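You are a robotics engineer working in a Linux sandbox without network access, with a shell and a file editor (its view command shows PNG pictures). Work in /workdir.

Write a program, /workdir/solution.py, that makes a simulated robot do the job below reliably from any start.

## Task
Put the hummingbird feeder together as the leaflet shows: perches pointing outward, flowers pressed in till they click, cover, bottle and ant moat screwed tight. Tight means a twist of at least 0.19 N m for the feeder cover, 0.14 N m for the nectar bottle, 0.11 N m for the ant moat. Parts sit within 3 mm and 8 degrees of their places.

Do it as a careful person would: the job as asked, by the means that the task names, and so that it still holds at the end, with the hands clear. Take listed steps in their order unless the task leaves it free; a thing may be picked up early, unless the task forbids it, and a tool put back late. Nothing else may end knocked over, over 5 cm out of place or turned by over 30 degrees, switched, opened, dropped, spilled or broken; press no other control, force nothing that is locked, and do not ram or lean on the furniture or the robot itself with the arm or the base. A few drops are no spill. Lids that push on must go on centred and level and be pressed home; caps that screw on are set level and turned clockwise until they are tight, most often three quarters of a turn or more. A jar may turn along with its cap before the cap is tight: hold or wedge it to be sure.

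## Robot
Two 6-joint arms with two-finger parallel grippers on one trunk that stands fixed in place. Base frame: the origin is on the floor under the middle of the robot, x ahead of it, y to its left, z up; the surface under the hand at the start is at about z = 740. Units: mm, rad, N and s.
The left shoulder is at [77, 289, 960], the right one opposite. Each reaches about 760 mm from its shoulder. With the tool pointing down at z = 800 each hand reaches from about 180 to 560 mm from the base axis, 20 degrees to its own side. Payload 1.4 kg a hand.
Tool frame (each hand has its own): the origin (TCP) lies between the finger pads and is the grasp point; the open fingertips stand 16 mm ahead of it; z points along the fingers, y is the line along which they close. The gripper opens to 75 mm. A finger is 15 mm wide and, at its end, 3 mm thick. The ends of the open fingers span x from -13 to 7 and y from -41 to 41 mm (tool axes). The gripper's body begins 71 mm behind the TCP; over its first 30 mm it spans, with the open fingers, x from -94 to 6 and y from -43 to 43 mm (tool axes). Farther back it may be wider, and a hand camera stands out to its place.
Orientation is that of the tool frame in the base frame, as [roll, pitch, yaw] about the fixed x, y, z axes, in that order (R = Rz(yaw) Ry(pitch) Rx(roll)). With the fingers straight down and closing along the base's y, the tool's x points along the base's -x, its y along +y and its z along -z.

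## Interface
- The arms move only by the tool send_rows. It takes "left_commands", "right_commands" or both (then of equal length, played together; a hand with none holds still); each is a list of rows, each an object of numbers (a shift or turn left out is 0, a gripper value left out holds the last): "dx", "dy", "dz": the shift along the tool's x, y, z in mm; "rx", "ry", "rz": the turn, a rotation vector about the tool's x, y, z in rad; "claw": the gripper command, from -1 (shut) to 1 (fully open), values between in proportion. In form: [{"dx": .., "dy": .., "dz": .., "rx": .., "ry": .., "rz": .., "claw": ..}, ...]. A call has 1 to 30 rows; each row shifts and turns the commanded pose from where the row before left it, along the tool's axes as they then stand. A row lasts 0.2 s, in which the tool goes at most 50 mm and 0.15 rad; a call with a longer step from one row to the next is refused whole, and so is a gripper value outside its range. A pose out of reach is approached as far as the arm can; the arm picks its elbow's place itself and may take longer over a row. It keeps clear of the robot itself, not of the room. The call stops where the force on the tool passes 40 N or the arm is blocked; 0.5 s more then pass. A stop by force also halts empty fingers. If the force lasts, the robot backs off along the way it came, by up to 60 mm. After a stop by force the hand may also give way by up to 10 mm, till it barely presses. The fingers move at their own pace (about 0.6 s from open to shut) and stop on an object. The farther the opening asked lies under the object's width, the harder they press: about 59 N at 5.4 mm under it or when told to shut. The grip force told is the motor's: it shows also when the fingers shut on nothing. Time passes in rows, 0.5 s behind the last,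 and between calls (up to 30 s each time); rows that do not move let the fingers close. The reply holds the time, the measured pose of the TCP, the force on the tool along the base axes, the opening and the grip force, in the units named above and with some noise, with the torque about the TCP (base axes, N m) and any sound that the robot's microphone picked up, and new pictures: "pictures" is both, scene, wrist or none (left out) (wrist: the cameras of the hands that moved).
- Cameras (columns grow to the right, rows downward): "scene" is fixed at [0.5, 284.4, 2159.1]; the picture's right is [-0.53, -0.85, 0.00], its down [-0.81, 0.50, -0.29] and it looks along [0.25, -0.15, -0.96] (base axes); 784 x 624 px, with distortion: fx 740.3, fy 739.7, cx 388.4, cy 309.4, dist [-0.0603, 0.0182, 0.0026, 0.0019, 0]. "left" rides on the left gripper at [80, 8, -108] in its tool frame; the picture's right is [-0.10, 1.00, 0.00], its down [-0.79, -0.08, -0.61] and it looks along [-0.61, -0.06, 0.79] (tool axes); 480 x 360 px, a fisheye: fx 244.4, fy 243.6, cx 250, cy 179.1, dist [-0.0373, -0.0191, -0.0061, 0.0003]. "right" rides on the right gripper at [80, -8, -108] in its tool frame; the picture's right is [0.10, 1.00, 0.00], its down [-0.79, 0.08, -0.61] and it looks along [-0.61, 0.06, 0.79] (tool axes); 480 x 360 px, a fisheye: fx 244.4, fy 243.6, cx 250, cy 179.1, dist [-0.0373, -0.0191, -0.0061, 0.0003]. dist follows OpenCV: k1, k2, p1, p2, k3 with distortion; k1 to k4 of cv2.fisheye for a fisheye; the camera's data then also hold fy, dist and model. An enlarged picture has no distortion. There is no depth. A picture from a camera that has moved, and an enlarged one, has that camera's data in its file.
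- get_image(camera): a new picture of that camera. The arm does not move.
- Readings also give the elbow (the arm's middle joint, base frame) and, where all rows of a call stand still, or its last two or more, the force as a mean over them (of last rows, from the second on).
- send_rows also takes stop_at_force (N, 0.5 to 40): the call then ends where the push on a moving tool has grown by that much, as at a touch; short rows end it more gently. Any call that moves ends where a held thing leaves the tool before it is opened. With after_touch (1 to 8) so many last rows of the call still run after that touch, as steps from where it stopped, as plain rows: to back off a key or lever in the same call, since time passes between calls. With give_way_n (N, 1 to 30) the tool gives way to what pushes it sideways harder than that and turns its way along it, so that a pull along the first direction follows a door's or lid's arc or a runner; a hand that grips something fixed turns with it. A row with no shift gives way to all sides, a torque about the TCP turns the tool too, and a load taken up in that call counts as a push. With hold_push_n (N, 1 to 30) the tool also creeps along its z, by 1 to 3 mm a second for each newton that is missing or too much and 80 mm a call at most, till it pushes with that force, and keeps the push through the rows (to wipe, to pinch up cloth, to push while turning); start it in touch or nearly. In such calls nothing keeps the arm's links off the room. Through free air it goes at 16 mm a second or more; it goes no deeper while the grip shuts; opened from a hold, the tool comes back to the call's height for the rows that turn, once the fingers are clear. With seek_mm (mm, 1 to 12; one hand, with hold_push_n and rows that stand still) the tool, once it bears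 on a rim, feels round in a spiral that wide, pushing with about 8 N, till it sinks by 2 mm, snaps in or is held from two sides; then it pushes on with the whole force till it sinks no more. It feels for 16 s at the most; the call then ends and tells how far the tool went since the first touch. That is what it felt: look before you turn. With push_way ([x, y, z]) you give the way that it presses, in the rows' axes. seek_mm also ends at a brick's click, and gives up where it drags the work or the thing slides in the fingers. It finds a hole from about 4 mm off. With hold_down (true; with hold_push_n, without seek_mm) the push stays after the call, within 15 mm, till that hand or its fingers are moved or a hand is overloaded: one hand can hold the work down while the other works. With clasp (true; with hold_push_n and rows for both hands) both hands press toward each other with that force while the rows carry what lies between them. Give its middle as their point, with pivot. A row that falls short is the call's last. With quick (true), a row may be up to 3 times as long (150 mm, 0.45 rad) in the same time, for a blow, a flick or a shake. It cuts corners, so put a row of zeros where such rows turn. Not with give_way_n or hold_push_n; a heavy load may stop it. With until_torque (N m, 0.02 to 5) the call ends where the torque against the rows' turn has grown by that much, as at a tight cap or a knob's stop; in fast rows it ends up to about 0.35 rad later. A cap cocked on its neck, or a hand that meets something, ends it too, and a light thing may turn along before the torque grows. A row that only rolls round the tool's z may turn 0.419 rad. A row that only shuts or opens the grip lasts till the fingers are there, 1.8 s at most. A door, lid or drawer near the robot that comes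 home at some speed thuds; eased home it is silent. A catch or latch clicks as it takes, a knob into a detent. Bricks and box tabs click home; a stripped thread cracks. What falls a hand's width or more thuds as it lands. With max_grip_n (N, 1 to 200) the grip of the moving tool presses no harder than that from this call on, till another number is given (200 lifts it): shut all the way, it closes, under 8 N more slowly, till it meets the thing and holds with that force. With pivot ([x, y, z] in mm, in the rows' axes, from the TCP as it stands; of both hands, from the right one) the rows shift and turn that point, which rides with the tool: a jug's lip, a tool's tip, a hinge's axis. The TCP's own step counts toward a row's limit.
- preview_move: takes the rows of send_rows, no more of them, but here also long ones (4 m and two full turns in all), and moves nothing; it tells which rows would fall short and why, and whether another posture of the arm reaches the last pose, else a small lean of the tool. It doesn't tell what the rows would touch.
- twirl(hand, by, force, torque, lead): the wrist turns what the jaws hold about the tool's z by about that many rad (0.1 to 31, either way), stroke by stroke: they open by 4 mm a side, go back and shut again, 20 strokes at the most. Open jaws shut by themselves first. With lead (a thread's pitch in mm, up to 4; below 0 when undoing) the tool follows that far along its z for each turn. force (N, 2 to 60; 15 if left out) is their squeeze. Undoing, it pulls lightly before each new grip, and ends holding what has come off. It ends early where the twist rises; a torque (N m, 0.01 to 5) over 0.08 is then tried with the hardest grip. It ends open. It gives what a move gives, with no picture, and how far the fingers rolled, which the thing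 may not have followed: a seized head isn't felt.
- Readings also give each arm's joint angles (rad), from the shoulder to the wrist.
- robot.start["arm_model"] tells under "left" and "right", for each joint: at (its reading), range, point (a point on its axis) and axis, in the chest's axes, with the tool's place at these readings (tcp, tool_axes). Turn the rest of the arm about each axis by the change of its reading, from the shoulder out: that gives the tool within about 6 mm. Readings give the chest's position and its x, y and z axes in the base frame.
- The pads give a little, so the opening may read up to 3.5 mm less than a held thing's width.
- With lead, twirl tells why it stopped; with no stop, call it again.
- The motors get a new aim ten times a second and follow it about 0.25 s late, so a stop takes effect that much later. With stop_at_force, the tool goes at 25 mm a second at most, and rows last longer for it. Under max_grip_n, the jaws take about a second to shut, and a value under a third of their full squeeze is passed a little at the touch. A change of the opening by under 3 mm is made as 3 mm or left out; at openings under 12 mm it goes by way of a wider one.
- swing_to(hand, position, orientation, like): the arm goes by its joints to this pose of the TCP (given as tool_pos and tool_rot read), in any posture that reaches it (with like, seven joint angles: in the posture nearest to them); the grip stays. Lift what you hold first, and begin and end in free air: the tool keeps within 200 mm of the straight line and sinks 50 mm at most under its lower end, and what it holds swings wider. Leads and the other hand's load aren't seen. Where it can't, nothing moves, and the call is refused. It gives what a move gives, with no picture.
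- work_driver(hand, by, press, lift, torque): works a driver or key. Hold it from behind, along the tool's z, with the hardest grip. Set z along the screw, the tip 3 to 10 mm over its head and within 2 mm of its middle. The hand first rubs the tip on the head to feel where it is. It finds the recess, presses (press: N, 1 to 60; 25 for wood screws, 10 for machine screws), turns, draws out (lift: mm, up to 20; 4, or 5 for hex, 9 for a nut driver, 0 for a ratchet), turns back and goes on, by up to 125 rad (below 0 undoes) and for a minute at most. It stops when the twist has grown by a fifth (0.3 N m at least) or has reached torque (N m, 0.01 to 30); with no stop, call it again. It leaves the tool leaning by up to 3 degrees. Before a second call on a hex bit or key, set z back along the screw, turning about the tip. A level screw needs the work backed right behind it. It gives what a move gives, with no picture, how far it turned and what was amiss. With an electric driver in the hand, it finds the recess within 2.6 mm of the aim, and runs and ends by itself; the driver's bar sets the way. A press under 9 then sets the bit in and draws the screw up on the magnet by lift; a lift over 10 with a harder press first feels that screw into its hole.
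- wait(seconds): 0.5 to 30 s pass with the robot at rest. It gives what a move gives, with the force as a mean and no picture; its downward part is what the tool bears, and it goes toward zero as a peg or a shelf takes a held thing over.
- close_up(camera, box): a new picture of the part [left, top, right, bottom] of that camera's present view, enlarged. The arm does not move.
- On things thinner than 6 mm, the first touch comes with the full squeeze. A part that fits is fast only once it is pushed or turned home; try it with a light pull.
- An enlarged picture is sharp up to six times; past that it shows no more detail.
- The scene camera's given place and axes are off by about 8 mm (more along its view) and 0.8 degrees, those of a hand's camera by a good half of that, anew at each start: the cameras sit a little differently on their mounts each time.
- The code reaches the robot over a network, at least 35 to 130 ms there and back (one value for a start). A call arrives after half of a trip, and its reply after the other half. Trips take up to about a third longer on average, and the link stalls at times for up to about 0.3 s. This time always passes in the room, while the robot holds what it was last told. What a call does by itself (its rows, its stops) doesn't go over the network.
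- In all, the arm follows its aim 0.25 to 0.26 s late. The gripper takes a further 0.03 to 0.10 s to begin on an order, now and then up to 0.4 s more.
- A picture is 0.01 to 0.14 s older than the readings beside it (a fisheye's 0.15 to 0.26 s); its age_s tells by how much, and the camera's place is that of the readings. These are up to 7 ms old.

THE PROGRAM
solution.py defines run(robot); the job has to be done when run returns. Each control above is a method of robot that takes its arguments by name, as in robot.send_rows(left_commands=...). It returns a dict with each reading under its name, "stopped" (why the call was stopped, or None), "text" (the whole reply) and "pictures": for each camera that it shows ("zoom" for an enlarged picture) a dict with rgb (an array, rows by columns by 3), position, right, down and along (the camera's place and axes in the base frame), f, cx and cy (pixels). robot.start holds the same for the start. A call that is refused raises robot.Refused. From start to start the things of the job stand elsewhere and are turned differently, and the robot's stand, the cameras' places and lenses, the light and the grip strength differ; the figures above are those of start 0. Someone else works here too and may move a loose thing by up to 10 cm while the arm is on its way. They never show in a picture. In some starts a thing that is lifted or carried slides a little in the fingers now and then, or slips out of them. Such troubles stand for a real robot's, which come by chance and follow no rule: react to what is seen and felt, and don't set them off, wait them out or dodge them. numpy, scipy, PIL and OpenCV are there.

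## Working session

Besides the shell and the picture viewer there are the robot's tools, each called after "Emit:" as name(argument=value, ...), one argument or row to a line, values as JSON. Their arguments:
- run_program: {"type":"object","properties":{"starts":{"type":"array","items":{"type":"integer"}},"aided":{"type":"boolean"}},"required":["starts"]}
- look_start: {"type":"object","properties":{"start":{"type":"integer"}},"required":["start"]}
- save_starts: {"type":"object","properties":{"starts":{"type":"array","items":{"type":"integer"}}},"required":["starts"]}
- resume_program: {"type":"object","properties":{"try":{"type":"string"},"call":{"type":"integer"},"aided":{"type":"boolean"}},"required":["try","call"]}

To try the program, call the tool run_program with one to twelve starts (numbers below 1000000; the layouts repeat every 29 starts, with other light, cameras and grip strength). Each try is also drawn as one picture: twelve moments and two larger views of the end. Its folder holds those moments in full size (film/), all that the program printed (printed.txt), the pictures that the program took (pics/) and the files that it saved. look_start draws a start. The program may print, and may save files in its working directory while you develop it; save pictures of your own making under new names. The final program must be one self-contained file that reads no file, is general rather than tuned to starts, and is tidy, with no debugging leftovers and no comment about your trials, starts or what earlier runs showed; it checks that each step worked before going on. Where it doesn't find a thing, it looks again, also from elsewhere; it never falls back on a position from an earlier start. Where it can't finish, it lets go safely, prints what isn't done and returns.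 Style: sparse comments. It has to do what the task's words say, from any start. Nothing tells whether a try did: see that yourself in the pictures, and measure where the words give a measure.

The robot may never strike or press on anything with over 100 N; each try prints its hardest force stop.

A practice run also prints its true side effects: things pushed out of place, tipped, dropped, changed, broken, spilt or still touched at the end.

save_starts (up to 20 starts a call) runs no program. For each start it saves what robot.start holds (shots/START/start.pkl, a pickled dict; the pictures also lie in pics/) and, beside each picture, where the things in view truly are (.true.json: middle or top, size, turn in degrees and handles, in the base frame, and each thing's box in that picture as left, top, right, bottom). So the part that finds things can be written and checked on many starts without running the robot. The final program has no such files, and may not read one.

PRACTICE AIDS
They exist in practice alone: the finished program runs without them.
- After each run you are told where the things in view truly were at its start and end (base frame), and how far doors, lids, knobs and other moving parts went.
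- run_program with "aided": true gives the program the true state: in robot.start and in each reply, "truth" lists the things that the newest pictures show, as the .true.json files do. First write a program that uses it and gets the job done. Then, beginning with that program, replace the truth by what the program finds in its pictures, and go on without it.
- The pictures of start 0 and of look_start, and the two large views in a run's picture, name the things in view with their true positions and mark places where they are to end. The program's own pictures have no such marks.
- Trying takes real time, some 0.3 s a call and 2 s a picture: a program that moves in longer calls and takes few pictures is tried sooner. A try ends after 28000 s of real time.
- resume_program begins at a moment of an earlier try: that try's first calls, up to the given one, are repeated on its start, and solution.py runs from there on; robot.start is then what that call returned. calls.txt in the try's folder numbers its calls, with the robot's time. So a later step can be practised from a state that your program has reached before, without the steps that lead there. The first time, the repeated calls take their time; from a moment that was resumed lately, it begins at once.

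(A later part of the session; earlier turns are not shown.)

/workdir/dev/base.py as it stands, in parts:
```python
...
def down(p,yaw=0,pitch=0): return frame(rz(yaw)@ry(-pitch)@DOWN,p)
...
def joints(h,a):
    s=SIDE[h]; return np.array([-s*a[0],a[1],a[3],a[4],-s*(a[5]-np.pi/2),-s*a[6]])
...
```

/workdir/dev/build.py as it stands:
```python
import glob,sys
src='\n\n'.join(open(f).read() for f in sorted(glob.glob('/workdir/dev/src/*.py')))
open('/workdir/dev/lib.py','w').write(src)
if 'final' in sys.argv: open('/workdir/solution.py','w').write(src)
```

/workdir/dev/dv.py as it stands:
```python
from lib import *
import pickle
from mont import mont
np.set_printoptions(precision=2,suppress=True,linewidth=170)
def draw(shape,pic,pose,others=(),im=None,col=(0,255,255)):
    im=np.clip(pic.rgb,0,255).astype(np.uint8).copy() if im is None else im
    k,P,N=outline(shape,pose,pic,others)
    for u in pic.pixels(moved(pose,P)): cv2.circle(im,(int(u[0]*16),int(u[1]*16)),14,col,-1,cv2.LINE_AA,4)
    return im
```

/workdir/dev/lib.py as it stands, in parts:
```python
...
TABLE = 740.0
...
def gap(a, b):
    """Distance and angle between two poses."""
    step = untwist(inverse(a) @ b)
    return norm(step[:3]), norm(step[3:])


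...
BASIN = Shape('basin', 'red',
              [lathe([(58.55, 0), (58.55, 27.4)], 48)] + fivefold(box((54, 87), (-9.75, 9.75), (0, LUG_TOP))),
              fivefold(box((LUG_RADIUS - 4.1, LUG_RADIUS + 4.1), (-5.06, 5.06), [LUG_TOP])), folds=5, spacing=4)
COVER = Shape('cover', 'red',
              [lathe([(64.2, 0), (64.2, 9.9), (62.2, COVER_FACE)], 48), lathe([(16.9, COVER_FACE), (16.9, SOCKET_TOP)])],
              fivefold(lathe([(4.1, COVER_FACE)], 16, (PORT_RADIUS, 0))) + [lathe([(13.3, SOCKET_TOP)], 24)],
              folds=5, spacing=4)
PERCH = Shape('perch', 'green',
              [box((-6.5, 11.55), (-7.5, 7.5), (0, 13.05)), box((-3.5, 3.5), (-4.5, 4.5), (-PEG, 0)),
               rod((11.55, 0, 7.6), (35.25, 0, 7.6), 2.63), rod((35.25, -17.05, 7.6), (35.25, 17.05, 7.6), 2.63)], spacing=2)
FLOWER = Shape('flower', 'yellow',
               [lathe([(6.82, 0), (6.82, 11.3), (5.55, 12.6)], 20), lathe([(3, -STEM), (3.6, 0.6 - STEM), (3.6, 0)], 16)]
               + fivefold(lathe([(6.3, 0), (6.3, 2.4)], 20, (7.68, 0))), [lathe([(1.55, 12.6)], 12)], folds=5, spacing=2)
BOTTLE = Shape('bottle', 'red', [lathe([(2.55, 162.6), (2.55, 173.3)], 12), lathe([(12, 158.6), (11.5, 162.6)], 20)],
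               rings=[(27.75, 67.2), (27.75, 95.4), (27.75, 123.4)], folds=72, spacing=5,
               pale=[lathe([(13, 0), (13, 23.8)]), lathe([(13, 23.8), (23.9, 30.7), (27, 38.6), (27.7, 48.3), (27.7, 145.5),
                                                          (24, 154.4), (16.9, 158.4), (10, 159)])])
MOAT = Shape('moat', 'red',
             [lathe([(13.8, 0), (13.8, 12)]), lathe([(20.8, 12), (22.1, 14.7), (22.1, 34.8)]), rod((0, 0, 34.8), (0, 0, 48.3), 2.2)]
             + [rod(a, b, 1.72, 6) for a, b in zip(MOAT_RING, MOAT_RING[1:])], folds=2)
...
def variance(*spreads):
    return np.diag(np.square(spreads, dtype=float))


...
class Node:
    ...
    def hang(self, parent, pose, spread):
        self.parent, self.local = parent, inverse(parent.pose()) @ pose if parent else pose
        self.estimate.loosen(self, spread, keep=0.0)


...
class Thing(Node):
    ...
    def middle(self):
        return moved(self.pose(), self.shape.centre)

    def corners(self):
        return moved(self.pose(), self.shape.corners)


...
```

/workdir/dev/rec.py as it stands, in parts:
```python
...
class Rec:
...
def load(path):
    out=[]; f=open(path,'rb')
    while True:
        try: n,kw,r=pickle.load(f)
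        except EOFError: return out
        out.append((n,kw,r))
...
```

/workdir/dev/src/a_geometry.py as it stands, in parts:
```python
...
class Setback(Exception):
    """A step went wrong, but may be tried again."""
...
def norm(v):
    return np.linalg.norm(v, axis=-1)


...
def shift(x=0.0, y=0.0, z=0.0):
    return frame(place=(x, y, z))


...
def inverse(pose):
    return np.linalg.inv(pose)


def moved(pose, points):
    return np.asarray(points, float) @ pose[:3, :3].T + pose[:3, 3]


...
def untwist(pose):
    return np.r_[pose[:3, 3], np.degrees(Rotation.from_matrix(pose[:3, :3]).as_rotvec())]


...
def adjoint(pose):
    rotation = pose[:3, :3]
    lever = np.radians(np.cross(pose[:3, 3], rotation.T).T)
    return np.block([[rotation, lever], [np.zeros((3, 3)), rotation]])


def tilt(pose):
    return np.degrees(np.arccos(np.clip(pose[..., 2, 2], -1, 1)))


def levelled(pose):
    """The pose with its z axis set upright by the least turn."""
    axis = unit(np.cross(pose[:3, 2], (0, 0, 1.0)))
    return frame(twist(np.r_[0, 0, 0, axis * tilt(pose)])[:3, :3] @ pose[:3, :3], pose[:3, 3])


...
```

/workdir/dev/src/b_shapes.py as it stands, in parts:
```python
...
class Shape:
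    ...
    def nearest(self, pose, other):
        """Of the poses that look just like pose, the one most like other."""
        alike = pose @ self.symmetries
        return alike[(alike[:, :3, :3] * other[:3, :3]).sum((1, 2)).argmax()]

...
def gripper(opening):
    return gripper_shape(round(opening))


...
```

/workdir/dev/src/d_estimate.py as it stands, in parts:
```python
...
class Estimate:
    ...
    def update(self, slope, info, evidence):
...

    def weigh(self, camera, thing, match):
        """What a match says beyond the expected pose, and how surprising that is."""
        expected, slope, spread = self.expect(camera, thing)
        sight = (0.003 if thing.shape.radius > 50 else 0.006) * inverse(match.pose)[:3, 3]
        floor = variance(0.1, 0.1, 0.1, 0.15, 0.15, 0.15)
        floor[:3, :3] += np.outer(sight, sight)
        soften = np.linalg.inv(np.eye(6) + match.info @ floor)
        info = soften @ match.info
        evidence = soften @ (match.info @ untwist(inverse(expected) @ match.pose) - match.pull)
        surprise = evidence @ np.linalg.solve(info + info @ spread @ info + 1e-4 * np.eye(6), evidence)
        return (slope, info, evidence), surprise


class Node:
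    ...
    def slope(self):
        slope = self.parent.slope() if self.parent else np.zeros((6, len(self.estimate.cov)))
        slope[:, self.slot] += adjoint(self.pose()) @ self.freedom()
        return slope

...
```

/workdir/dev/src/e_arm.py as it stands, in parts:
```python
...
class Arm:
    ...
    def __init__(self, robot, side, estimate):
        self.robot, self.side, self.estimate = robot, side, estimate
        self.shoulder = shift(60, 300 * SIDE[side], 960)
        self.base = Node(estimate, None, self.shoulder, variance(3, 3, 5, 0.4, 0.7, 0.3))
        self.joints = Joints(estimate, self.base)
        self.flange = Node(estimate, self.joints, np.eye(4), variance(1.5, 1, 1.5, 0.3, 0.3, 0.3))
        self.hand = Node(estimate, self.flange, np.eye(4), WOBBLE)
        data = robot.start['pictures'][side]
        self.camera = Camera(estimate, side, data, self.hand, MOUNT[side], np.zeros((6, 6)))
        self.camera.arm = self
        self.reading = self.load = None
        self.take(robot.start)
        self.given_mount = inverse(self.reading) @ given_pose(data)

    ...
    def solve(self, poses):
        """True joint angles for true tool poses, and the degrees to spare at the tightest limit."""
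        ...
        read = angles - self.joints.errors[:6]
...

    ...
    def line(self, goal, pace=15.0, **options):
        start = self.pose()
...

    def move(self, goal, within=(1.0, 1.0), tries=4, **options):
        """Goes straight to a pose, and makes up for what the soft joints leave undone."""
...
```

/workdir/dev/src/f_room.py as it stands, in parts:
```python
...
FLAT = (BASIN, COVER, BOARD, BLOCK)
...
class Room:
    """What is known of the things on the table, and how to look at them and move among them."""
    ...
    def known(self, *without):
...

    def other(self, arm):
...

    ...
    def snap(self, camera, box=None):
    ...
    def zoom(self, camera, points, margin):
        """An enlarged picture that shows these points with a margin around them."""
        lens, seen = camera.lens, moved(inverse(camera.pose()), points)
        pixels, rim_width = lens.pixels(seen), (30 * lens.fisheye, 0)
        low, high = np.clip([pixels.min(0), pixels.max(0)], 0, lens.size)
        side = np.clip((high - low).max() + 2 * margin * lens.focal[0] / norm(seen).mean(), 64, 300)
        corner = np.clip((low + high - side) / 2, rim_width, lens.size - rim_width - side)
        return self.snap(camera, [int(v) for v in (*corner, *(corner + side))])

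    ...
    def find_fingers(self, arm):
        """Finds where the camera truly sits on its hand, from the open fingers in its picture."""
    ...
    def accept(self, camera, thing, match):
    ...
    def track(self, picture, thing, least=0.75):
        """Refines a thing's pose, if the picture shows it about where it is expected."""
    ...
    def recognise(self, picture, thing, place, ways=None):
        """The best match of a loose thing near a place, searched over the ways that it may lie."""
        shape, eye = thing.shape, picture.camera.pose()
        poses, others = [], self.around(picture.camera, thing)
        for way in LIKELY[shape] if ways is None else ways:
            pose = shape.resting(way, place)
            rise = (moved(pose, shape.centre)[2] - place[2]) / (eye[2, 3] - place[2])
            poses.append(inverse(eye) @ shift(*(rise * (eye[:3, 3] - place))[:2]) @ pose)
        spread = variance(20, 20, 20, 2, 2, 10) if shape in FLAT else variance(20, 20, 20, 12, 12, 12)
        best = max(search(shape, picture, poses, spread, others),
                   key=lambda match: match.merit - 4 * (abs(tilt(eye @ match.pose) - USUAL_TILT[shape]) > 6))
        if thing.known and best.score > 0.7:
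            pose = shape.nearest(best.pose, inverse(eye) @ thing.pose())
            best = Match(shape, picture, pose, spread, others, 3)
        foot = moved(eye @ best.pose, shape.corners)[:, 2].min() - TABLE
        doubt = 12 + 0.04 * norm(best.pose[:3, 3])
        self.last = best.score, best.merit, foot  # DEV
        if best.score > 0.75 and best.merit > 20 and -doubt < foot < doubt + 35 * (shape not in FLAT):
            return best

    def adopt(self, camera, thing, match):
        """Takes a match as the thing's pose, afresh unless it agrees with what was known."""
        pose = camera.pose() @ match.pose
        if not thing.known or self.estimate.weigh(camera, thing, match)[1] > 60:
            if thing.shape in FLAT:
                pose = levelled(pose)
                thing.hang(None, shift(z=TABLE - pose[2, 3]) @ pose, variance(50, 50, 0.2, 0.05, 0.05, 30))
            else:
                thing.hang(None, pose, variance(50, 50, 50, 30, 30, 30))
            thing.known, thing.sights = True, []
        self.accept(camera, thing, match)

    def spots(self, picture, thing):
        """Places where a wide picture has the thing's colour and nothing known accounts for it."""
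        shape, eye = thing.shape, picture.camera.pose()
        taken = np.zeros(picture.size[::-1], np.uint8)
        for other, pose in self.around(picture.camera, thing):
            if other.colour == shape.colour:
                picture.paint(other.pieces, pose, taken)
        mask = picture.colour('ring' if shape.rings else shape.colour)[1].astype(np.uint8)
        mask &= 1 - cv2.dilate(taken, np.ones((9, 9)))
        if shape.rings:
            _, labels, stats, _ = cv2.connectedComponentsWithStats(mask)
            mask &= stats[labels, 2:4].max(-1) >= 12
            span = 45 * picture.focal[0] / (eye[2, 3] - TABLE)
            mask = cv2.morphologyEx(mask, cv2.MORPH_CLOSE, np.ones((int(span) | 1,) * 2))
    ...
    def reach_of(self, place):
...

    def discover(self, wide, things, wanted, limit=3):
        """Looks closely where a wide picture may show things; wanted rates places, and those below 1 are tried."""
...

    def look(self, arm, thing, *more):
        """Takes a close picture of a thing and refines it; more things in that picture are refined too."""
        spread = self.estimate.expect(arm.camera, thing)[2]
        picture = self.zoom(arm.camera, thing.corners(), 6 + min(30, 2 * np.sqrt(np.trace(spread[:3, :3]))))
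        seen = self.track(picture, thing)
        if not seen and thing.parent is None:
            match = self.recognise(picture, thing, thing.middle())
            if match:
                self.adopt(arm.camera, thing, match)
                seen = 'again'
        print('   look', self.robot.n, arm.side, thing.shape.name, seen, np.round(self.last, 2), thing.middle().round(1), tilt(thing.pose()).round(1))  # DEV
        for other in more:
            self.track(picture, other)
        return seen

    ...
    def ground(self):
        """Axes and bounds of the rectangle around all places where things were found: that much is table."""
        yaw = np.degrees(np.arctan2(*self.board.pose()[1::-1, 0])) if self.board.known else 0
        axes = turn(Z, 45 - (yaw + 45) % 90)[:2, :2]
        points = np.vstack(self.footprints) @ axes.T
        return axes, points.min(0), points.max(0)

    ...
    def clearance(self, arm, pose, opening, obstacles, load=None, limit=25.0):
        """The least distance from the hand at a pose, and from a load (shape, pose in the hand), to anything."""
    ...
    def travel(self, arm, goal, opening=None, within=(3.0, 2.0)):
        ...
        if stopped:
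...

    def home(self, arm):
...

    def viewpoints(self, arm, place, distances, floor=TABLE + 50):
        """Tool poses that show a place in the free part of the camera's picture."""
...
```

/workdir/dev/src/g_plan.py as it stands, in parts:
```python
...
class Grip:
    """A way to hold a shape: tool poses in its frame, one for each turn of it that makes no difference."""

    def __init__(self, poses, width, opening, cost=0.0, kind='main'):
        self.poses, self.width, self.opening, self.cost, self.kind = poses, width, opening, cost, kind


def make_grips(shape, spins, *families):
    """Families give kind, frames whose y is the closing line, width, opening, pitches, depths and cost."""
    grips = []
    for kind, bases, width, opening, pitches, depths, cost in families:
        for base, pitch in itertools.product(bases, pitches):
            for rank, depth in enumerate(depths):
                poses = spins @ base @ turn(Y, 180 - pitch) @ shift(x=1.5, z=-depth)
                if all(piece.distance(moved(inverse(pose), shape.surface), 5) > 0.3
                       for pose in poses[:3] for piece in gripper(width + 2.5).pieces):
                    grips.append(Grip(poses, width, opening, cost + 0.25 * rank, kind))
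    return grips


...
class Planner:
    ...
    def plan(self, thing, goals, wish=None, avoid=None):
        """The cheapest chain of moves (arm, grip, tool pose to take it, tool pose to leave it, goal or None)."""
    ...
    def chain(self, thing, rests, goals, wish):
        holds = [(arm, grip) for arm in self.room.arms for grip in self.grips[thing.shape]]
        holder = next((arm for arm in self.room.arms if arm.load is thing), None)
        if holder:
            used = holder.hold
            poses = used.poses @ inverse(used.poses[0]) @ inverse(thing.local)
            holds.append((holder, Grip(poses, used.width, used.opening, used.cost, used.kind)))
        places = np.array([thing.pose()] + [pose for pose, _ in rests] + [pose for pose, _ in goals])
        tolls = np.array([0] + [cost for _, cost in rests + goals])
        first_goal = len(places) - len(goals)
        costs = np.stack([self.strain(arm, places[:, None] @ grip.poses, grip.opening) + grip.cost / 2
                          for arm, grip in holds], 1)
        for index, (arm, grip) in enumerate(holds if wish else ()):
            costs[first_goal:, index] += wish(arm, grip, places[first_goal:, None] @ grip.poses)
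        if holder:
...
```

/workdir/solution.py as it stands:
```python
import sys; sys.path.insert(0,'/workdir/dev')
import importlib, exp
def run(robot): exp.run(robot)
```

```bash
cd /workdir/dev; python - <<'E'
import re
p='src/f_room.py'; s=open(p).read()
s=s.replace("norm(seen).mean(), 64, 300)","norm(seen).mean(), lens.size[0] / 7, 300)")
s=s.replace('''    def look(self, arm, thing, *more):''','''    def scan(self, things, wanted):
        """Searches the view of the scene camera; the pale bottle shows only in enlarged tiles."""
        self.discover(self.snap(self.scene), [thing for thing in things if thing is not self.bottle], wanted)
        tiles = np.array([(x, y, TABLE + 40) for x in (370, 620) for y in (-500, -250, 0, 250, 500)], float)
        for place in sorted(tiles, key=lambda place: norm(place - (520, -250, TABLE))):
            if self.bottle in things and not self.bottle.known:
                self.discover(self.zoom(self.scene, place[None], 175), [self.bottle], wanted)

    def look(self, arm, thing, *more):''')
s=s.replace("points = np.vstack(self.footprints) @ axes.T","points = np.vstack(self.footprints)[:, :2] @ axes.T")
open(p,'w').write(s)
p='src/e_arm.py'; s=open(p).read()
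s=s.replace("self.reading = self.load = None","self.reading = self.load = self.hold = None")
open(p,'w').write(s)
E
cat > src/h_job.py <<'E'
# ---------------------------------------------------------------- handling

SQUEEZE = {BASIN: 200, COVER: 200, PERCH: 200, FLOWER: 200, BOTTLE: 30, MOAT: 30}


class Handler:
    """Finds things, picks them up and puts them down."""

    def __init__(self, robot):
        self.robot, self.room = robot, Room(robot)
        self.planner = Planner(self.room)

    def missing(self):
        return [thing for thing in self.room.things if not thing.known]

    def reachable(self, place):
        return self.room.reach_of(place) / 760

    def park(self, *arms):
        for arm in arms:
            if gap(arm.pose(), self.room.home(arm))[0] > 20:
                self.room.travel(arm, self.room.home(arm), within=(15, 8))

    def survey(self):
        room = self.room
        for arm in room.arms:
            room.find_fingers(arm)
        for arm in room.arms:
            flat = [thing for thing in self.missing() if thing.shape in FLAT]
            room.discover(room.snap(arm.camera), flat, lambda place: room.reach_of(place) / 600)
        self.park(*room.arms)
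        room.scan(self.missing(), self.reachable)
        for arm in room.arms:
            self.calibrate(arm)
            self.park(arm)
        room.footprints = [thing.corners() for thing in room.known()]

    def calibrate(self, arm):
        """Looks at the large things from postures that differ most, which shows the arm's errors."""
        room, postures = self.room, [arm.solve(arm.pose())[0]]
        marks = sorted((thing for thing in room.known() if thing.shape in FLAT[:3]),
                       key=lambda thing: norm(thing.middle() - arm.shoulder[:3, 3]))
        for mark in [*marks[:2], room.basin] * 2:
            poses = room.viewpoints(arm, mark.middle(), (250, 330), TABLE + (210 if self.missing() else 130))
            if mark.known and len(poses):
                angles = arm.solve(poses)[0]
                novelty = np.min([norm(angles - posture) for posture in postures], 0)
                obstacles = room.obstacles(arm)
                for index in np.argsort(-novelty):
                    if room.clearance(arm, poses[index], arm.opening, obstacles, limit=50) > 40:
                        room.travel(arm, poses[index], within=(15, 8))
                        room.look(arm, mark)
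                        postures.append(angles[index])
                        break
                if self.missing():
                    room.discover(room.snap(arm.camera), self.missing(), self.reachable, 1)

    def sight(self, arm, thing):
        if not self.room.look(arm, thing):
            raise Setback(f'the {thing.shape.name} is not where it was')

    def pick(self, arm, thing, grip, tool):
        """Takes a thing up, unless it turns out to lie otherwise than was planned for."""
        room, planned = self.room, thing.pose()
        hold = inverse(planned) @ tool
        self.park(room.other(arm))
        room.travel(arm, tool @ shift(z=-50), grip.opening)
        for back in (20, 0):
            self.sight(arm, thing)
            distance, angle = gap(planned, thing.shape.nearest(thing.pose(), planned))
            if distance > 12 or angle > 14:
                return
            goal = thing.shape.nearest(thing.pose(), planned) @ hold
            floor = max(TABLE, thing.corners()[:, 2].min())
            goal = shift(z=max(0, floor + 1 - moved(goal, gripper(grip.opening).hull)[:, 2].min())) @ goal
            arm.move(goal @ shift(z=-back), (1.5, 1.5) if back else (0.9, 1.5))
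        print('   at', self.robot.n, untwist(inverse(goal) @ arm.pose()), arm.reply[arm.side + '_wrist_force'])  # DEV
        width = arm.grip(0, SQUEEZE[thing.shape])
        print('   gripped', thing.shape.name, width, grip.width, arm.reply[arm.side + '_finger_force'])  # DEV
        if not -4.5 < width - grip.width < 2.5:
            arm.grip(grip.opening)
            arm.line(arm.pose() @ shift(z=-40))
            raise Setback(f'the grip on the {thing.shape.name} failed')
        pose = arm.pose() @ shift(y=-moved(inverse(arm.pose()) @ thing.pose(), grip.point)[1]) @ inverse(arm.pose()) @ thing.pose()
        thing.hang(arm.hand, pose, variance(1.5, 1.5, 1.5, 4, 4, 4))
        arm.load, arm.hold = thing, grip
        arm.line(shift(z=25) @ arm.pose())
        room.look(arm, thing)
        print('   in hand', untwist(hold @ thing.local))  # DEV

    def release(self, arm, parent=None, slack=1.0):
        thing = arm.load
        arm.grip(arm.hold.opening)
        thing.hang(parent, thing.pose(), variance(*[slack] * 3, *[2 * slack] * 3))
        arm.load = None

    def set_down(self, arm, tool):
        room, thing = self.room, arm.load
        tool = shift(z=TABLE - moved(tool @ thing.local, thing.shape.corners)[:, 2].min()) @ tool
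        room.travel(arm, shift(z=20) @ tool)
        arm.move(shift(z=3) @ tool)
        arm.line(shift(z=-1.5) @ tool, 3.0)
        self.release(arm, slack=3.0)
        if thing.shape in FLAT:
            pose = levelled(thing.pose())
            thing.hang(None, shift(z=TABLE - pose[2, 3]) @ pose, variance(4, 4, 0.2, 0.05, 0.05, 4))
        arm.line(arm.pose() @ shift(z=-45))
        self.sight(arm, thing)

    def fetch(self, thing, goals, wish=None, avoid=None):
        """Gets a thing into a hand that can take it to one of the goals: the arm, the goal and the tool's pose there."""
        for _ in range(12):
            moves = self.planner.plan(thing, goals, wish, avoid)
            arm, grip, take, leave, goal = moves[0]
            print(' plan', thing.shape.name, [(m[0].side, m[1].kind, round(180 - tilt(m[2])), round(180 - tilt(m[3])), m[3][:3, 3].round(), m[4]) for m in moves])  # DEV
            if arm.load is not thing:
                self.pick(arm, thing, grip, take)
            elif goal is None:
                self.set_down(arm, leave)
            else:
                return arm, goal, leave
        raise Setback(f'the {thing.shape.name} could not be taken the right way round')
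E
python - <<'E'
p='/workdir/dev/src/g_plan.py'; s=open(p).read()
s=s.replace('''    def __init__(self, poses, width, opening, cost=0.0, kind='main'):
        self.poses, self.width, self.opening, self.cost, self.kind = poses, width, opening, cost, kind
''','''    def __init__(self, poses, point, width, opening, cost, kind):
        self.poses, self.point, self.width, self.opening, self.cost, self.kind = poses, point, width, opening, cost, kind
''')
s=s.replace("Grip(poses, width, opening, cost + 0.25 * rank, kind)","Grip(poses, base[:3, 3], width, opening, cost + 0.25 * rank, kind)")
s=s.replace("Grip(poses, used.width,","Grip(poses, used.point, used.width,")
open(p,'w').write(s)
p='/workdir/dev/src/h_job.py'; s=open(p).read()
s=s.replace('''        pose = arm.pose() @ shift(y=-moved(inverse(arm.pose()) @ thing.pose(), grip.point)[1]) @ inverse(arm.pose()) @ thing.pose()
        thing.hang(arm.hand, pose, variance(1.5, 1.5, 1.5, 4, 4, 4))
''','''        aside = untwist(inverse(arm.pose()) @ thing.shape.nearest(thing.pose(), planned) @ hold)[1]
        thing.hang(arm.hand, shift(*(-aside * arm.pose()[:3, 1])) @ thing.pose(), variance(1.5, 1.5, 1.5, 4, 4, 4))
''')
open(p,'w').write(s)
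p='/workdir/dev/src/g_plan.py'; s=open(p).read()
s=s.replace("poses, point, width, opening, cost, kind","poses, width, opening, cost, kind").replace("self.poses, self.point, ","self.poses, ").replace("base[:3, 3], width","width").replace("used.point, ","")
open(p,'w').write(s)
E
cat > ck.py <<'E'
import pickle, lib
SH={k:v for k,v in vars(lib).items() if isinstance(v,lib.Shape)}
def save(job,name=None):
    class P(pickle.Pickler):
        def persistent_id(s,o):
            if o is job.robot: return 'robot'
            if o is job.planner: return 'planner'
            if isinstance(o,lib.Shape): return o.name.upper()
    n=job.robot.n
    P(open(f'ck_{n}.pkl','wb')).dump(job); print('CHECKPOINT',n,name)
def restore(robot,path):
    class U(pickle.Unpickler):
        def persistent_load(s,k): return robot if k=='robot' else None if k=='planner' else SH[k]
    job=U(open(path,'rb')).load(); job.planner=lib.Planner(job.room)
    if robot is not None: robot.n=int(path.split('_')[-1][:-4])
    return job
E
cat > exp.py <<'E'
from dv import *
from rec import *
import time, ck, contextlib, traceback, importlib
def show(room):
    for t in room.things: print(t.shape.name,t.known,t.middle().round(1),tilt(t.pose()).round(1),'foot',round(t.corners()[:,2].min(),1))
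    for arm in room.arms: print(arm.joints.errors, untwist(arm.flange.local), untwist(inverse(arm.shoulder)@arm.base.local))
def run(robot):
    robot=Rec(robot); t0=time.process_time(); msg=''
    import cur
    with open('log.txt','w',buffering=1) as f, contextlib.redirect_stdout(f):
        try: msg=cur.main(robot)
        except Exception: msg=traceback.format_exc()[-900:]; print(msg)
    print('cpu',round(time.process_time()-t0),'calls',robot.n,msg)
E
cat > cur.py <<'E'
from exp import *
def main(robot):
    job=Handler(robot); job.survey(); show(job.room); ck.save(job,'survey')
    return [t.shape.name for t in job.missing()]
E
python build.py; python -c "import cur"
```

```text
(no output)
```

Emit:
run_program(
  starts=[0,1,2,8],
)

```text
start 0: the program ran to its end; ended at 95 s after 59 calls; force stops 0; side effects: none; picture: runs/013_start0/film.png
truly, at the start (base frame, mm): feeder basin middle [478.0, -58.0, 754.0], turned 28.0 degrees; perch middle [257.0, 315.0, 746.0], turned 84.0 degrees; perch middle [253.0, 96.0, 746.0], turned -163.0 degrees; perch middle [328.0, 168.0, 754.0], turned -70.0 degrees; perch middle [314.0, -17.0, 746.0], turned 77.0 degrees; perch middle [562.0, 385.0, 746.0], turned 41.0 degrees; feeder cover middle [332.0, -322.0, 756.0], turned 85.0 degrees; feeding flower middle [482.0, 348.0, 750.0], turned -105.0 degrees; feeding flower middle [545.0, 152.0, 750.0], turned 124.0 degrees; feeding flower middle [277.0, 367.0, 750.0], turned 63.0 degrees; feeding flower middle [244.0, -76.0, 750.0], turned 86.0 degrees; feeding flower middle [531.0, 212.0, 750.0], turned 172.0 degrees; nectar bottle middle [539.0, -229.0, 827.0], turned -28.0 degrees; ant moat middle [548.0, -431.0, 762.0], turned -108.0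 degrees; drying board middle [400.0, 240.0, 750.0], turned -90.0 degrees; bottle block middle [563.0, -311.0, 755.0], turned -98.0 degrees
truly, at the end (base frame, mm): feeder basin middle [478.0, -58.0, 754.0], turned 28.0 degrees; perch middle [257.0, 315.0, 746.0], turned 84.0 degrees; perch middle [253.0, 96.0, 746.0], turned -163.0 degrees; perch middle [328.0, 168.0, 754.0], turned -70.0 degrees; perch middle [314.0, -17.0, 746.0], turned 77.0 degrees; perch middle [562.0, 385.0, 746.0], turned 41.0 degrees; feeder cover middle [332.0, -322.0, 756.0], turned 85.0 degrees; feeding flower middle [482.0, 348.0, 750.0], turned -105.0 degrees; feeding flower middle [545.0, 152.0, 750.0], turned 124.0 degrees; feeding flower middle [277.0, 367.0, 750.0], turned 63.0 degrees; feeding flower middle [244.0, -76.0, 750.0], turned 86.0 degrees; feeding flower middle [531.0, 212.0, 750.0], turned 172.0 degrees; nectar bottle middle [539.0, -229.0, 827.0], turned -28.0 degrees; ant moat middle [548.0, -431.0, 762.0], turned -108.0 degrees; drying board middle [400.0, 240.0, 750.0], turned -90.0 degrees; bottle block middle [563.0, -311.0, 755.0], turned -98.0 degrees
cpu 15 calls 59 []

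start 1: the program ran to its end; ended at 41 s after 49 calls; force stops 0; side effects: none; picture: runs/013_start1/film.png
truly, at the start (base frame, mm): feeder basin middle [540.0, -44.0, 754.0], turned -79.0 degrees; perch middle [387.0, 34.0, 746.0], turned -84.0 degrees; perch middle [340.0, 139.0, 746.0], turned -39.0 degrees; perch middle [581.0, 466.0, 746.0], turned 72.0 degrees; perch middle [328.0, -68.0, 746.0], turned 144.0 degrees; perch middle [621.0, 138.0, 746.0], turned 39.0 degrees; feeder cover middle [390.0, -247.0, 756.0], turned -70.0 degrees; feeding flower middle [368.0, 414.0, 750.0], turned -27.0 degrees; feeding flower middle [410.0, 189.0, 762.0], turned -44.0 degrees; feeding flower middle [408.0, -86.0, 750.0], turned -88.0 degrees; feeding flower middle [340.0, 260.0, 750.0], turned -147.0 degrees; feeding flower middle [522.0, -178.0, 750.0], turned 88.0 degrees; nectar bottle middle [694.0, -297.0, 768.0], turned 33.0 degrees; ant moat middle [502.0, -474.0, 762.0], turned -124.0 degrees; drying board middle [450.0, 240.0, 750.0], turned -90.0 degrees; bottle block middle [599.0, -362.0, 755.0], turned -83.0 degrees
truly, at the end (base frame, mm): feeder basin middle [540.0, -44.0, 754.0], turned -79.0 degrees; perch middle [387.0, 34.0, 746.0], turned -84.0 degrees; perch middle [340.0, 139.0, 746.0], turned -39.0 degrees; perch middle [581.0, 466.0, 746.0], turned 72.0 degrees; perch middle [328.0, -68.0, 746.0], turned 144.0 degrees; perch middle [621.0, 138.0, 746.0], turned 39.0 degrees; feeder cover middle [390.0, -247.0, 756.0], turned -70.0 degrees; feeding flower middle [368.0, 414.0, 750.0], turned -27.0 degrees; feeding flower middle [410.0, 189.0, 762.0], turned -44.0 degrees; feeding flower middle [408.0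, -86.0, 750.0], turned -88.0 degrees; feeding flower middle [340.0, 260.0, 750.0], turned -147.0 degrees; feeding flower middle [522.0, -178.0, 750.0], turned 88.0 degrees; nectar bottle middle [694.0, -297.0, 768.0], turned 33.0 degrees; ant moat middle [502.0, -474.0, 762.0], turned -124.0 degrees; drying board middle [450.0, 240.0, 750.0], turned -90.0 degrees; bottle block middle [599.0, -362.0, 755.0], turned -83.0 degrees
cpu 17 calls 49 ['bottle']

start 2: the program ran to its end; ended at 95 s after 55 calls; force stops 0; side effects: none; picture: runs/013_start2/film.png
truly, at the start (base frame, mm): feeder basin middle [472.0, 32.0, 754.0], turned -151.0 degrees; perch middle [329.0, 561.0, 746.0], turned 121.0 degrees; perch middle [248.0, 433.0, 746.0], turned -118.0 degrees; perch middle [269.0, 97.0, 746.0], turned -57.0 degrees; perch middle [565.0, 274.0, 746.0], turned 23.0 degrees; perch middle [265.0, 196.0, 746.0], turned 51.0 degrees; feeder cover middle [343.0, -212.0, 756.0], turned -105.0 degrees; feeding flower middle [516.0, 442.0, 750.0], turned 45.0 degrees; feeding flower middle [253.0, 367.0, 750.0], turned 100.0 degrees; feeding flower middle [491.0, 506.0, 750.0], turned -52.0 degrees; feeding flower middle [519.0, 183.0, 750.0], turned -19.0 degrees; feeding flower middle [315.0, 244.0, 750.0], turned 2.0 degrees; nectar bottle middle [587.0, -176.0, 768.0], turned 91.0 degrees; ant moat middle [377.0, -377.0, 762.0], turned 106.0 degrees; bottle block middle [509.0, -165.0, 755.0], turned -94.0 degrees; drying board middle [400.0, 340.0, 750.0], turned -90.0 degrees
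truly, at the end (base frame, mm): feeder basin middle [472.0, 32.0, 754.0], turned -151.0 degrees; perch middle [329.0, 561.0, 746.0], turned 121.0 degrees; perch middle [248.0, 433.0, 746.0], turned -118.0 degrees; perch middle [269.0, 97.0, 746.0], turned -57.0 degrees; perch middle [565.0, 274.0, 746.0], turned 23.0 degrees; perch middle [265.0, 196.0, 746.0], turned 51.0 degrees; feeder cover middle [343.0, -212.0, 756.0], turned -105.0 degrees; feeding flower middle [516.0, 442.0, 750.0], turned 45.0 degrees; feeding flower middle [253.0, 367.0, 750.0], turned 100.0 degrees; feeding flower middle [491.0, 506.0, 750.0], turned -52.0 degrees; feeding flower middle [519.0, 183.0, 750.0], turned -19.0 degrees; feeding flower middle [315.0, 244.0, 750.0], turned 2.0 degrees; nectar bottle middle [587.0, -176.0, 768.0], turned 91.0 degrees; ant moat middle [377.0, -377.0, 762.0], turned 106.0 degrees; drying board middle [400.0, 340.0, 750.0], turned -90.0 degrees
cpu 14 calls 55 []

start 8: the program ran to its end; ended at 58 s after 48 calls; force stops 0; side effects: none; picture: runs/013_start8/film.png
truly, at the start (base frame, mm): feeder basin middle [495.0, -50.0, 754.0], turned -90.0 degrees; perch middle [287.0, 77.0, 746.0], turned -170.0 degrees; perch middle [308.0, 457.0, 746.0], turned 107.0 degrees; perch middle [338.0, -86.0, 746.0], turned 114.0 degrees; perch middle [632.0, -130.0, 746.0], turned 62.0 degrees; perch middle [627.0, -39.0, 746.0], turned -105.0 degrees; feeder cover middle [403.0, -280.0, 756.0], turned 180.0 degrees; feeding flower middle [573.0, 137.0, 750.0], turned -53.0 degrees; feeding flower middle [353.0, 305.0, 750.0], turned 93.0 degrees; feeding flower middle [371.0, 255.0, 750.0], turned 93.0 degrees; feeding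 flower middle [344.0, 171.0, 750.0], turned -109.0 degrees; feeding flower middle [570.0, 209.0, 750.0], turned -57.0 degrees; nectar bottle middle [410.0, -488.0, 768.0], turned -89.0 degrees; ant moat middle [573.0, -445.0, 762.0], turned 54.0 degrees; drying board middle [450.0, 240.0, 750.0], turned -90.0 degrees; bottle block middle [550.0, -300.0, 755.0], turned -90.0 degrees
truly, at the end (base frame, mm): feeder basin middle [495.0, -50.0, 754.0], turned -90.0 degrees; perch middle [287.0, 77.0, 746.0], turned -170.0 degrees; perch middle [308.0, 457.0, 746.0], turned 107.0 degrees; perch middle [338.0, -86.0, 746.0], turned 114.0 degrees; perch middle [632.0, -130.0, 746.0], turned 62.0 degrees; perch middle [627.0, -39.0, 746.0], turned -105.0 degrees; feeder cover middle [403.0, -280.0, 756.0], turned 180.0 degrees; feeding flower middle [573.0, 137.0, 750.0], turned -53.0 degrees; feeding flower middle [353.0, 305.0, 750.0], turned 93.0 degrees; feeding flower middle [371.0, 255.0, 750.0], turned 93.0 degrees; feeding flower middle [344.0, 171.0, 750.0], turned -109.0 degrees; feeding flower middle [570.0, 209.0, 750.0], turned -57.0 degrees; nectar bottle middle [410.0, -488.0, 768.0], turned -89.0 degrees; ant moat middle [573.0, -445.0, 762.0], turned 54.0 degrees; drying board middle [450.0, 240.0, 750.0], turned -90.0 degrees; bottle block middle [550.0, -300.0, 755.0], turned -90.0 degrees
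cpu 16 calls 48 []
```

```bash
cd /workdir/dev; cat > truth.py <<'E'
import json,glob,numpy as np
NAMES={'feeder basin':'basin','perch':'perch','feeder cover':'cover','feeding flower':'flower','nectar bottle':'bottle','ant moat':'moat','drying board':'board','bottle block':'block'}
def truth(s):
    T={}
    for k in {s%29,s%29+29,s%29+58}:
        for f in glob.glob(f'/workdir/shots/{k}/pics/*.true.json'):
            for t in json.load(open(f))['things']:
                if t['name'] in NAMES: T[(NAMES[t['name']],*np.round(np.array(t['centre'])/8))]=(NAMES[t['name']],np.array(t['centre']),t['yaw'],t['tilt'])
    return list(T.values())
def compare(room,s):
    from lib import tilt
    T=truth(s); out=[]
    for t in room.things:
        if not t.known: out.append(t.shape.name+' MISSING'); continue
        c=[q for q in T if q[0]==t.shape.name]
        if not c: continue
        q=min(c,key=lambda q:np.linalg.norm(q[1]-t.middle())); d=t.middle()-q[1]
        out.append('%s(%.0f,%.0f,%.0f|%.0f/%d)'%(t.shape.name[:2],*d,tilt(t.pose()),q[3]))
    return ' '.join(out)
if __name__=='__main__':
    import sys,ck
    for r in sys.argv[1:]:
        for d in sorted(glob.glob(f'/workdir/runs/{r}*')):
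            p=sorted(glob.glob(d+'/ck_*.pkl'),key=lambda p:int(p.split('_')[-1][:-4]))[0]
            print(d.split('/')[-1],compare(ck.restore(None,p).room,int(d.split('start')[-1])))
E
OMP_NUM_THREADS=1 python truth.py 013; cat ../runs/013_start1/log.txt | cut -c1-130
```

```text
013_start0 ba(3,13,-0|0/0) co(7,2,-1|0/0) bo(-8,3,0|0/0) bl(3,11,1|0/0) bo(-13,-12,12|1/0) mo(-12,-16,2|89/90) pe(-5,-15,27|28/27) pe(-5,-13,28|171/4) pe(-8,-9,26|27/27) pe(-12,-7,34|28/27) pe(-8,-21,17|27/27) fl(3,-15,-8|0/0) fl(-4,-14,-6|0/0) fl(6,-18,-22|0/0) fl(0,-20,-9|1/0) fl(1,-19,-9|1/0)
013_start1 ba(-7,-6,-0|0/0) co(-10,1,-1|0/0) bo(-3,-10,0|0/0) bl(-6,2,1|0/0) bottle MISSING mo(-3,0,-12|88/90) pe(2,-2,9|27/27) pe(0,-1,10|27/27) pe(-1,3,15|27/27) pe(-2,-15,19|27/27) pe(-5,-5,12|27/27) fl(6,-1,-6|0/0) fl(6,-1,-11|0/0) fl(2,-2,1|1/0) fl(1,-0,-10|0/0) fl(-0,1,-9|0/0)
013_start2 ba(8,-6,-0|0/0) co(-1,-4,-1|0/0) bo(8,-6,0|0/0) bl(-0,-6,1|0/0) bo(-5,-30,0|90/90) mo(-9,-22,29|90/90) pe(-10,-39,24|27/27) pe(-11,-32,36|28/27) pe(-10,-31,30|27/27) pe(-18,-34,26|28/27) pe(9,-3,6|28/27) fl(-7,-34,7|1/0) fl(-7,-32,1|1/0) fl(-7,-33,-10|1/0) fl(-7,-32,-8|1/0) fl(-7,-31,-1|1/0)
013_start8 ba(6,10,-0|0/0) co(1,5,-1|0/0) bo(-7,4,0|0/0) bl(-4,8,1|0/0) bo(1,-14,11|90/90) mo(0,10,0|89/90) pe(-2,-9,32|27/27) pe(-2,0,37|27/27) pe(-3,5,37|28/27) pe(-8,3,30|27/27) pe(-10,6,38|27/27) fl(0,-0,16|1/0) fl(-1,0,10|0/0) fl(-0,-0,13|0/0) fl(-2,-0,12|0/0) fl(-1,1,11|0/0)
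fingers left 0.98 40.06152813992338 [ 5.93 -0.69 -4.07  0.11 -0.12 -0.13]
fingers right 0.92 34.42982448481507 [ 1.91  0.09 -1.3  -0.1  -0.09  0.09]
   discover left basin [ 337. -187.  758.] [  0.31 -31.19 -31.66] False
   discover left basin [485.  -7. 758.] [  0.93  92.85 -21.04] True
   discover left cover [ 357. -215.  759.] [  0. -inf -23.] False
   discover left board [215. 568. 754.] [  0.01 -48.35 150.27] False
   discover left board [430. 252. 754.] [ 0.97 55.85  0.37] True
   discover right cover [ 382. -245.  759.] [  0.99 144.11  -0.55] True
   discover scene block [459. 382. 760.] [ 0.52 -5.07  3.65] False
   discover scene block [ 594. -347.  760.] [ 0.99 97.9  11.18] True
   discover scene moat [ 489. -471.  772.] [  0.88  65.12 -12.18] True
   discover scene perch [345. 138. 745.] [ 0.99 73.74  9.02] True
   discover scene perch [327. -64. 745.] [ 0.99 75.64  9.85] True
   discover scene perch [327. -64. 745.] [ 0.97 71.29 14.78] True
   discover scene perch [587. 459. 745.] [ 0.98 71.25 17.44] True
   discover scene perch [624. 134. 745.] [ 0.99 73.04 11.47] True
   discover scene flower [345. 259. 746.] [ 1.   47.8  -6.02] True
   discover scene flower [374. 410. 746.] [ 0.99 46.31 -9.81] True
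   discover scene flower [416. 190. 746.] [ 0.99 46.9  11.02] True
   discover scene flower [409. -84. 746.] [ 0.99 46.13 -9.36] True
   discover scene flower [ 521. -177.  746.] [ 1.   45.57 -8.35] True
   discover scene bottle [ 695. -311.  772.] [ 0.74 36.64 -7.67] False
   discover scene bottle [311. -52. 772.] [  0.05 -27.62  -0.23] False
   discover scene bottle [ 700. -318.  772.] [ 0.75 38.18 -7.26] False
   discover scene bottle [313. -56. 772.] [  0.04 -28.1   -1.  ] False
   look 42 right cover True [  0.65   0.     0.98 142.41] [ 381.9 -245.3  754.6] 0.0
   look 46 right cover True [  6.23   0.     0.99 146.01] [ 380.4 -246.3  754.6] 0.0
   discover right bottle [395.  -1. 772.] [  0.16  -6.43 -20.93] False
basin True [532.7 -50.3 753.7] 0.0 foot 740.0
cover True [ 380.4 -246.3  754.6] 0.0 foot 740.0
board True [446.5 230.3 750.1] 0.0 foot 741.0
block True [ 593.5 -359.7  755.8] 0.0 foot 742.0
bottle False [ 0.   0.  86.6] 0.0 foot 0.0
moat True [ 499.2 -473.8  750.4] 88.1 foot 727.7
perch True [341.8 136.8 755. ] 27.0 foot 749.3
perch True [387.2  33.5 756. ] 27.5 foot 750.2
perch True [327.1 -64.7 761.1] 27.2 foot 755.1
perch True [578.6 450.6 764.6] 27.1 foot 759.0
perch True [616.2 132.6 758. ] 26.9 foot 752.5
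flower True [346.  259.1 743.8] 0.2 foot 733.3
flower True [374.5 413.1 739.5] 0.2 foot 729.1
flower True [412.4 186.7 762.5] 0.5 foot 752.1
flower True [409.4 -86.1 740. ] 0.3 foot 729.6
flower True [ 521.6 -177.5  741.1] 0.2 foot 730.6
[-0.02 -0.12 -0.1  -1.29  1.87  0.07  0.    0.04  0.07  0.45  0.14 -0.  ] [ 0.    0.    0.05  0.02 -0.03  0.  ] [-0.06  0.02 -0.58
[-0.2  -0.16  0.32  1.1  -0.55 -1.07  0.    0.04  0.13  0.47  0.13  0.  ] [-0.25  0.39  0.04 -0.06  0.03 -0.04] [ 0.09 -0.12 -0.4 
CHECKPOINT 49 survey
```

```bash
cd /workdir/dev; grep -c look ../runs/013_start*/log.txt; cat > t9.py <<'E'
from exp import *
job=ck.restore(None,'../runs/013_start0/ck_59.pkl'); room=job.room
for arm in room.arms:
  for mark in (room.basin,room.board,room.cover):
    for ds,fl in (((250,330),130),((330,400),210),((220,300),100)):
        P=room.viewpoints(arm,mark.middle(),ds,TABLE+fl); ob=room.obstacles(arm)
        c=np.array([room.clearance(arm,p,75,ob,limit=50) for p in P])
        print(arm.side,mark.shape.name,ds,len(P),(c>40).sum(),(c>25).sum())
E
OMP_NUM_THREADS=1 python t9.py; grep look ../runs/013_start0/log.txt
```

```text
../runs/013_start0/log.txt:12
../runs/013_start1/log.txt:2
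../runs/013_start2/log.txt:12
../runs/013_start8/log.txt:6
left basin (250, 330) 31 31 31
left basin (330, 400) 13 13 13
left basin (220, 300) 43 43 43
left board (250, 330) 85 82 85
left board (330, 400) 41 41 41
left board (220, 300) 106 100 106
left cover (250, 330) 3 3 3
left cover (330, 400) 4 3 4
left cover (220, 300) 3 3 3
right basin (250, 330) 25 23 24
right basin (330, 400) 20 20 20
right basin (220, 300) 44 40 42
right board (250, 330) 9 7 9
right board (330, 400) 9 9 9
right board (220, 300) 9 7 9
right cover (250, 330) 61 52 60
right cover (330, 400) 10 10 10
right cover (220, 300) 83 71 76
   look 32 left board True [ 2.    0.    0.89 50.12] [387.2 234.9 750.2] 0.0
   look 35 left basin True [ 13.05   0.     0.92 104.58] [463.9 -60.4 753.6] 0.0
   look 37 left basin True [10.23  0.    0.9  88.94] [458.2 -64.2 753.7] 0.0
   look 39 left board True [ 0.77  0.    0.93 55.48] [383.2 228.4 750.1] 0.0
   look 41 left basin True [10.29  0.    0.89 89.4 ] [460.2 -62.  753.6] 0.0
   look 43 left basin True [ 3.33  0.    0.9  85.99] [460.8 -61.2 753.6] 0.0
   look 46 right cover again [ 20.47   0.     0.98 121.44] [ 331.4 -322.2  754.7] 0.0
   look 49 right basin True [  6.92   0.     0.95 121.18] [477.6 -47.2 753.7] 0.0
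   look 52 right basin True [ 13.32   0.     0.91 111.51] [480.1 -45.6 753.7] 0.0
   look 54 right cover True [  2.25   0.     0.99 142.75] [ 339.  -319.5  754.7] 0.0
   look 56 right basin True [ 1.18  0.    0.89 88.72] [480.3 -45.7 753.7] 0.0
   look 58 right basin True [  8.56   0.     0.96 116.88] [480.5 -45.2 753.7] 0.0
```

```bash
cd /workdir/dev; python - <<'E'
p='src/d_estimate.py'; s=open(p).read()
s=s.replace('''        sight = (0.003 if thing.shape.radius > 50 else 0.006) * inverse(match.pose)[:3, 3]
''','''        sight = (0.003 if thing.shape.radius > 50 else 0.006) * (1 if camera.arm else 6) * inverse(match.pose)[:3, 3]
''')
s=s.replace('''    def weigh(self, camera''','''    def ground(self, thing, height, spread):
        """Tells that a thing's lowest point lies at about this height."""
        foot = thing.corners()[thing.corners()[:, 2].argmin()]
        info = np.diag([0, 0, spread ** -2, 0, 0, 0])
        self.update(adjoint(shift(*-foot)) @ thing.slope(), info, info[2] * (height - foot[2]))

    def weigh(self, camera''')
open(p,'w').write(s)
p='src/f_room.py'; s=open(p).read()
s=s.replace('''        if not thing.known or self.estimate.weigh(camera, thing, match)[1] > 60:
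''','''        afresh = not thing.known or self.estimate.weigh(camera, thing, match)[1] > 60
        if afresh:
''')
s=s.replace('''            thing.known, thing.sights = True, []
        self.accept(camera, thing, match)
''','''            thing.known, thing.sights = True, []
        self.accept(camera, thing, match)
        if afresh and thing.shape not in FLAT:
            self.rest(thing, camera)

    def rest(self, thing, camera):
        """A loose thing lies on the table, unless it is seen against something that could bear it."""
        eye, place = camera.pose()[:3, 3], thing.middle()
        height = place[2] - thing.corners()[:, 2].min()
        places = eye + np.outer((TABLE + height + np.array([0, 25]) - eye[2]) / (place - eye)[2], place - eye)
        for other in self.known():
            corners = moved(inverse(other.pose()), places) * (1, 1, 0) + (0, 0, 5)
            if other.shape in FLAT and other.shape.pieces[0].distance(corners, 20) < 10:
                return self.estimate.ground(thing, TABLE + 10, 8)
        self.estimate.ground(thing, TABLE, 0.7)
''')
s=s.replace("if best.score > 0.75 and best.merit > 20 and","if best.score > (0.65 if shape.rings else 0.75) and best.merit > 20 and")
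s=s.replace("6 + min(30, 2 * np.sqrt","6 + min(50, 2 * np.sqrt")
s=s.replace("        seen = self.track(picture, thing)\n","        seen = self.track(picture, thing, 0.65 if thing.shape.rings else 0.75)\n")
open(p,'w').write(s)
p='src/h_job.py'; s=open(p).read()
s=s.replace('''        for arm in room.arms:
            flat = [thing for thing in self.missing() if thing.shape in FLAT]
            room.discover(room.snap(arm.camera), flat, lambda place: room.reach_of(place) / 600)
''','')
s=s.replace('''        for mark in [*marks[:2], room.basin] * 2:
            poses = room.viewpoints(arm, mark.middle(), (250, 330), TABLE + (210 if self.missing() else 130))
''','''        for mark in [*marks[:2], room.basin, *marks[:2]]:
            poses = room.viewpoints(arm, mark.middle(), (240, 310, 380), TABLE + (110 if room.bottle.known else 210))
''')
open(p,'w').write(s)
E
python build.py
```

```text
(no output)
```

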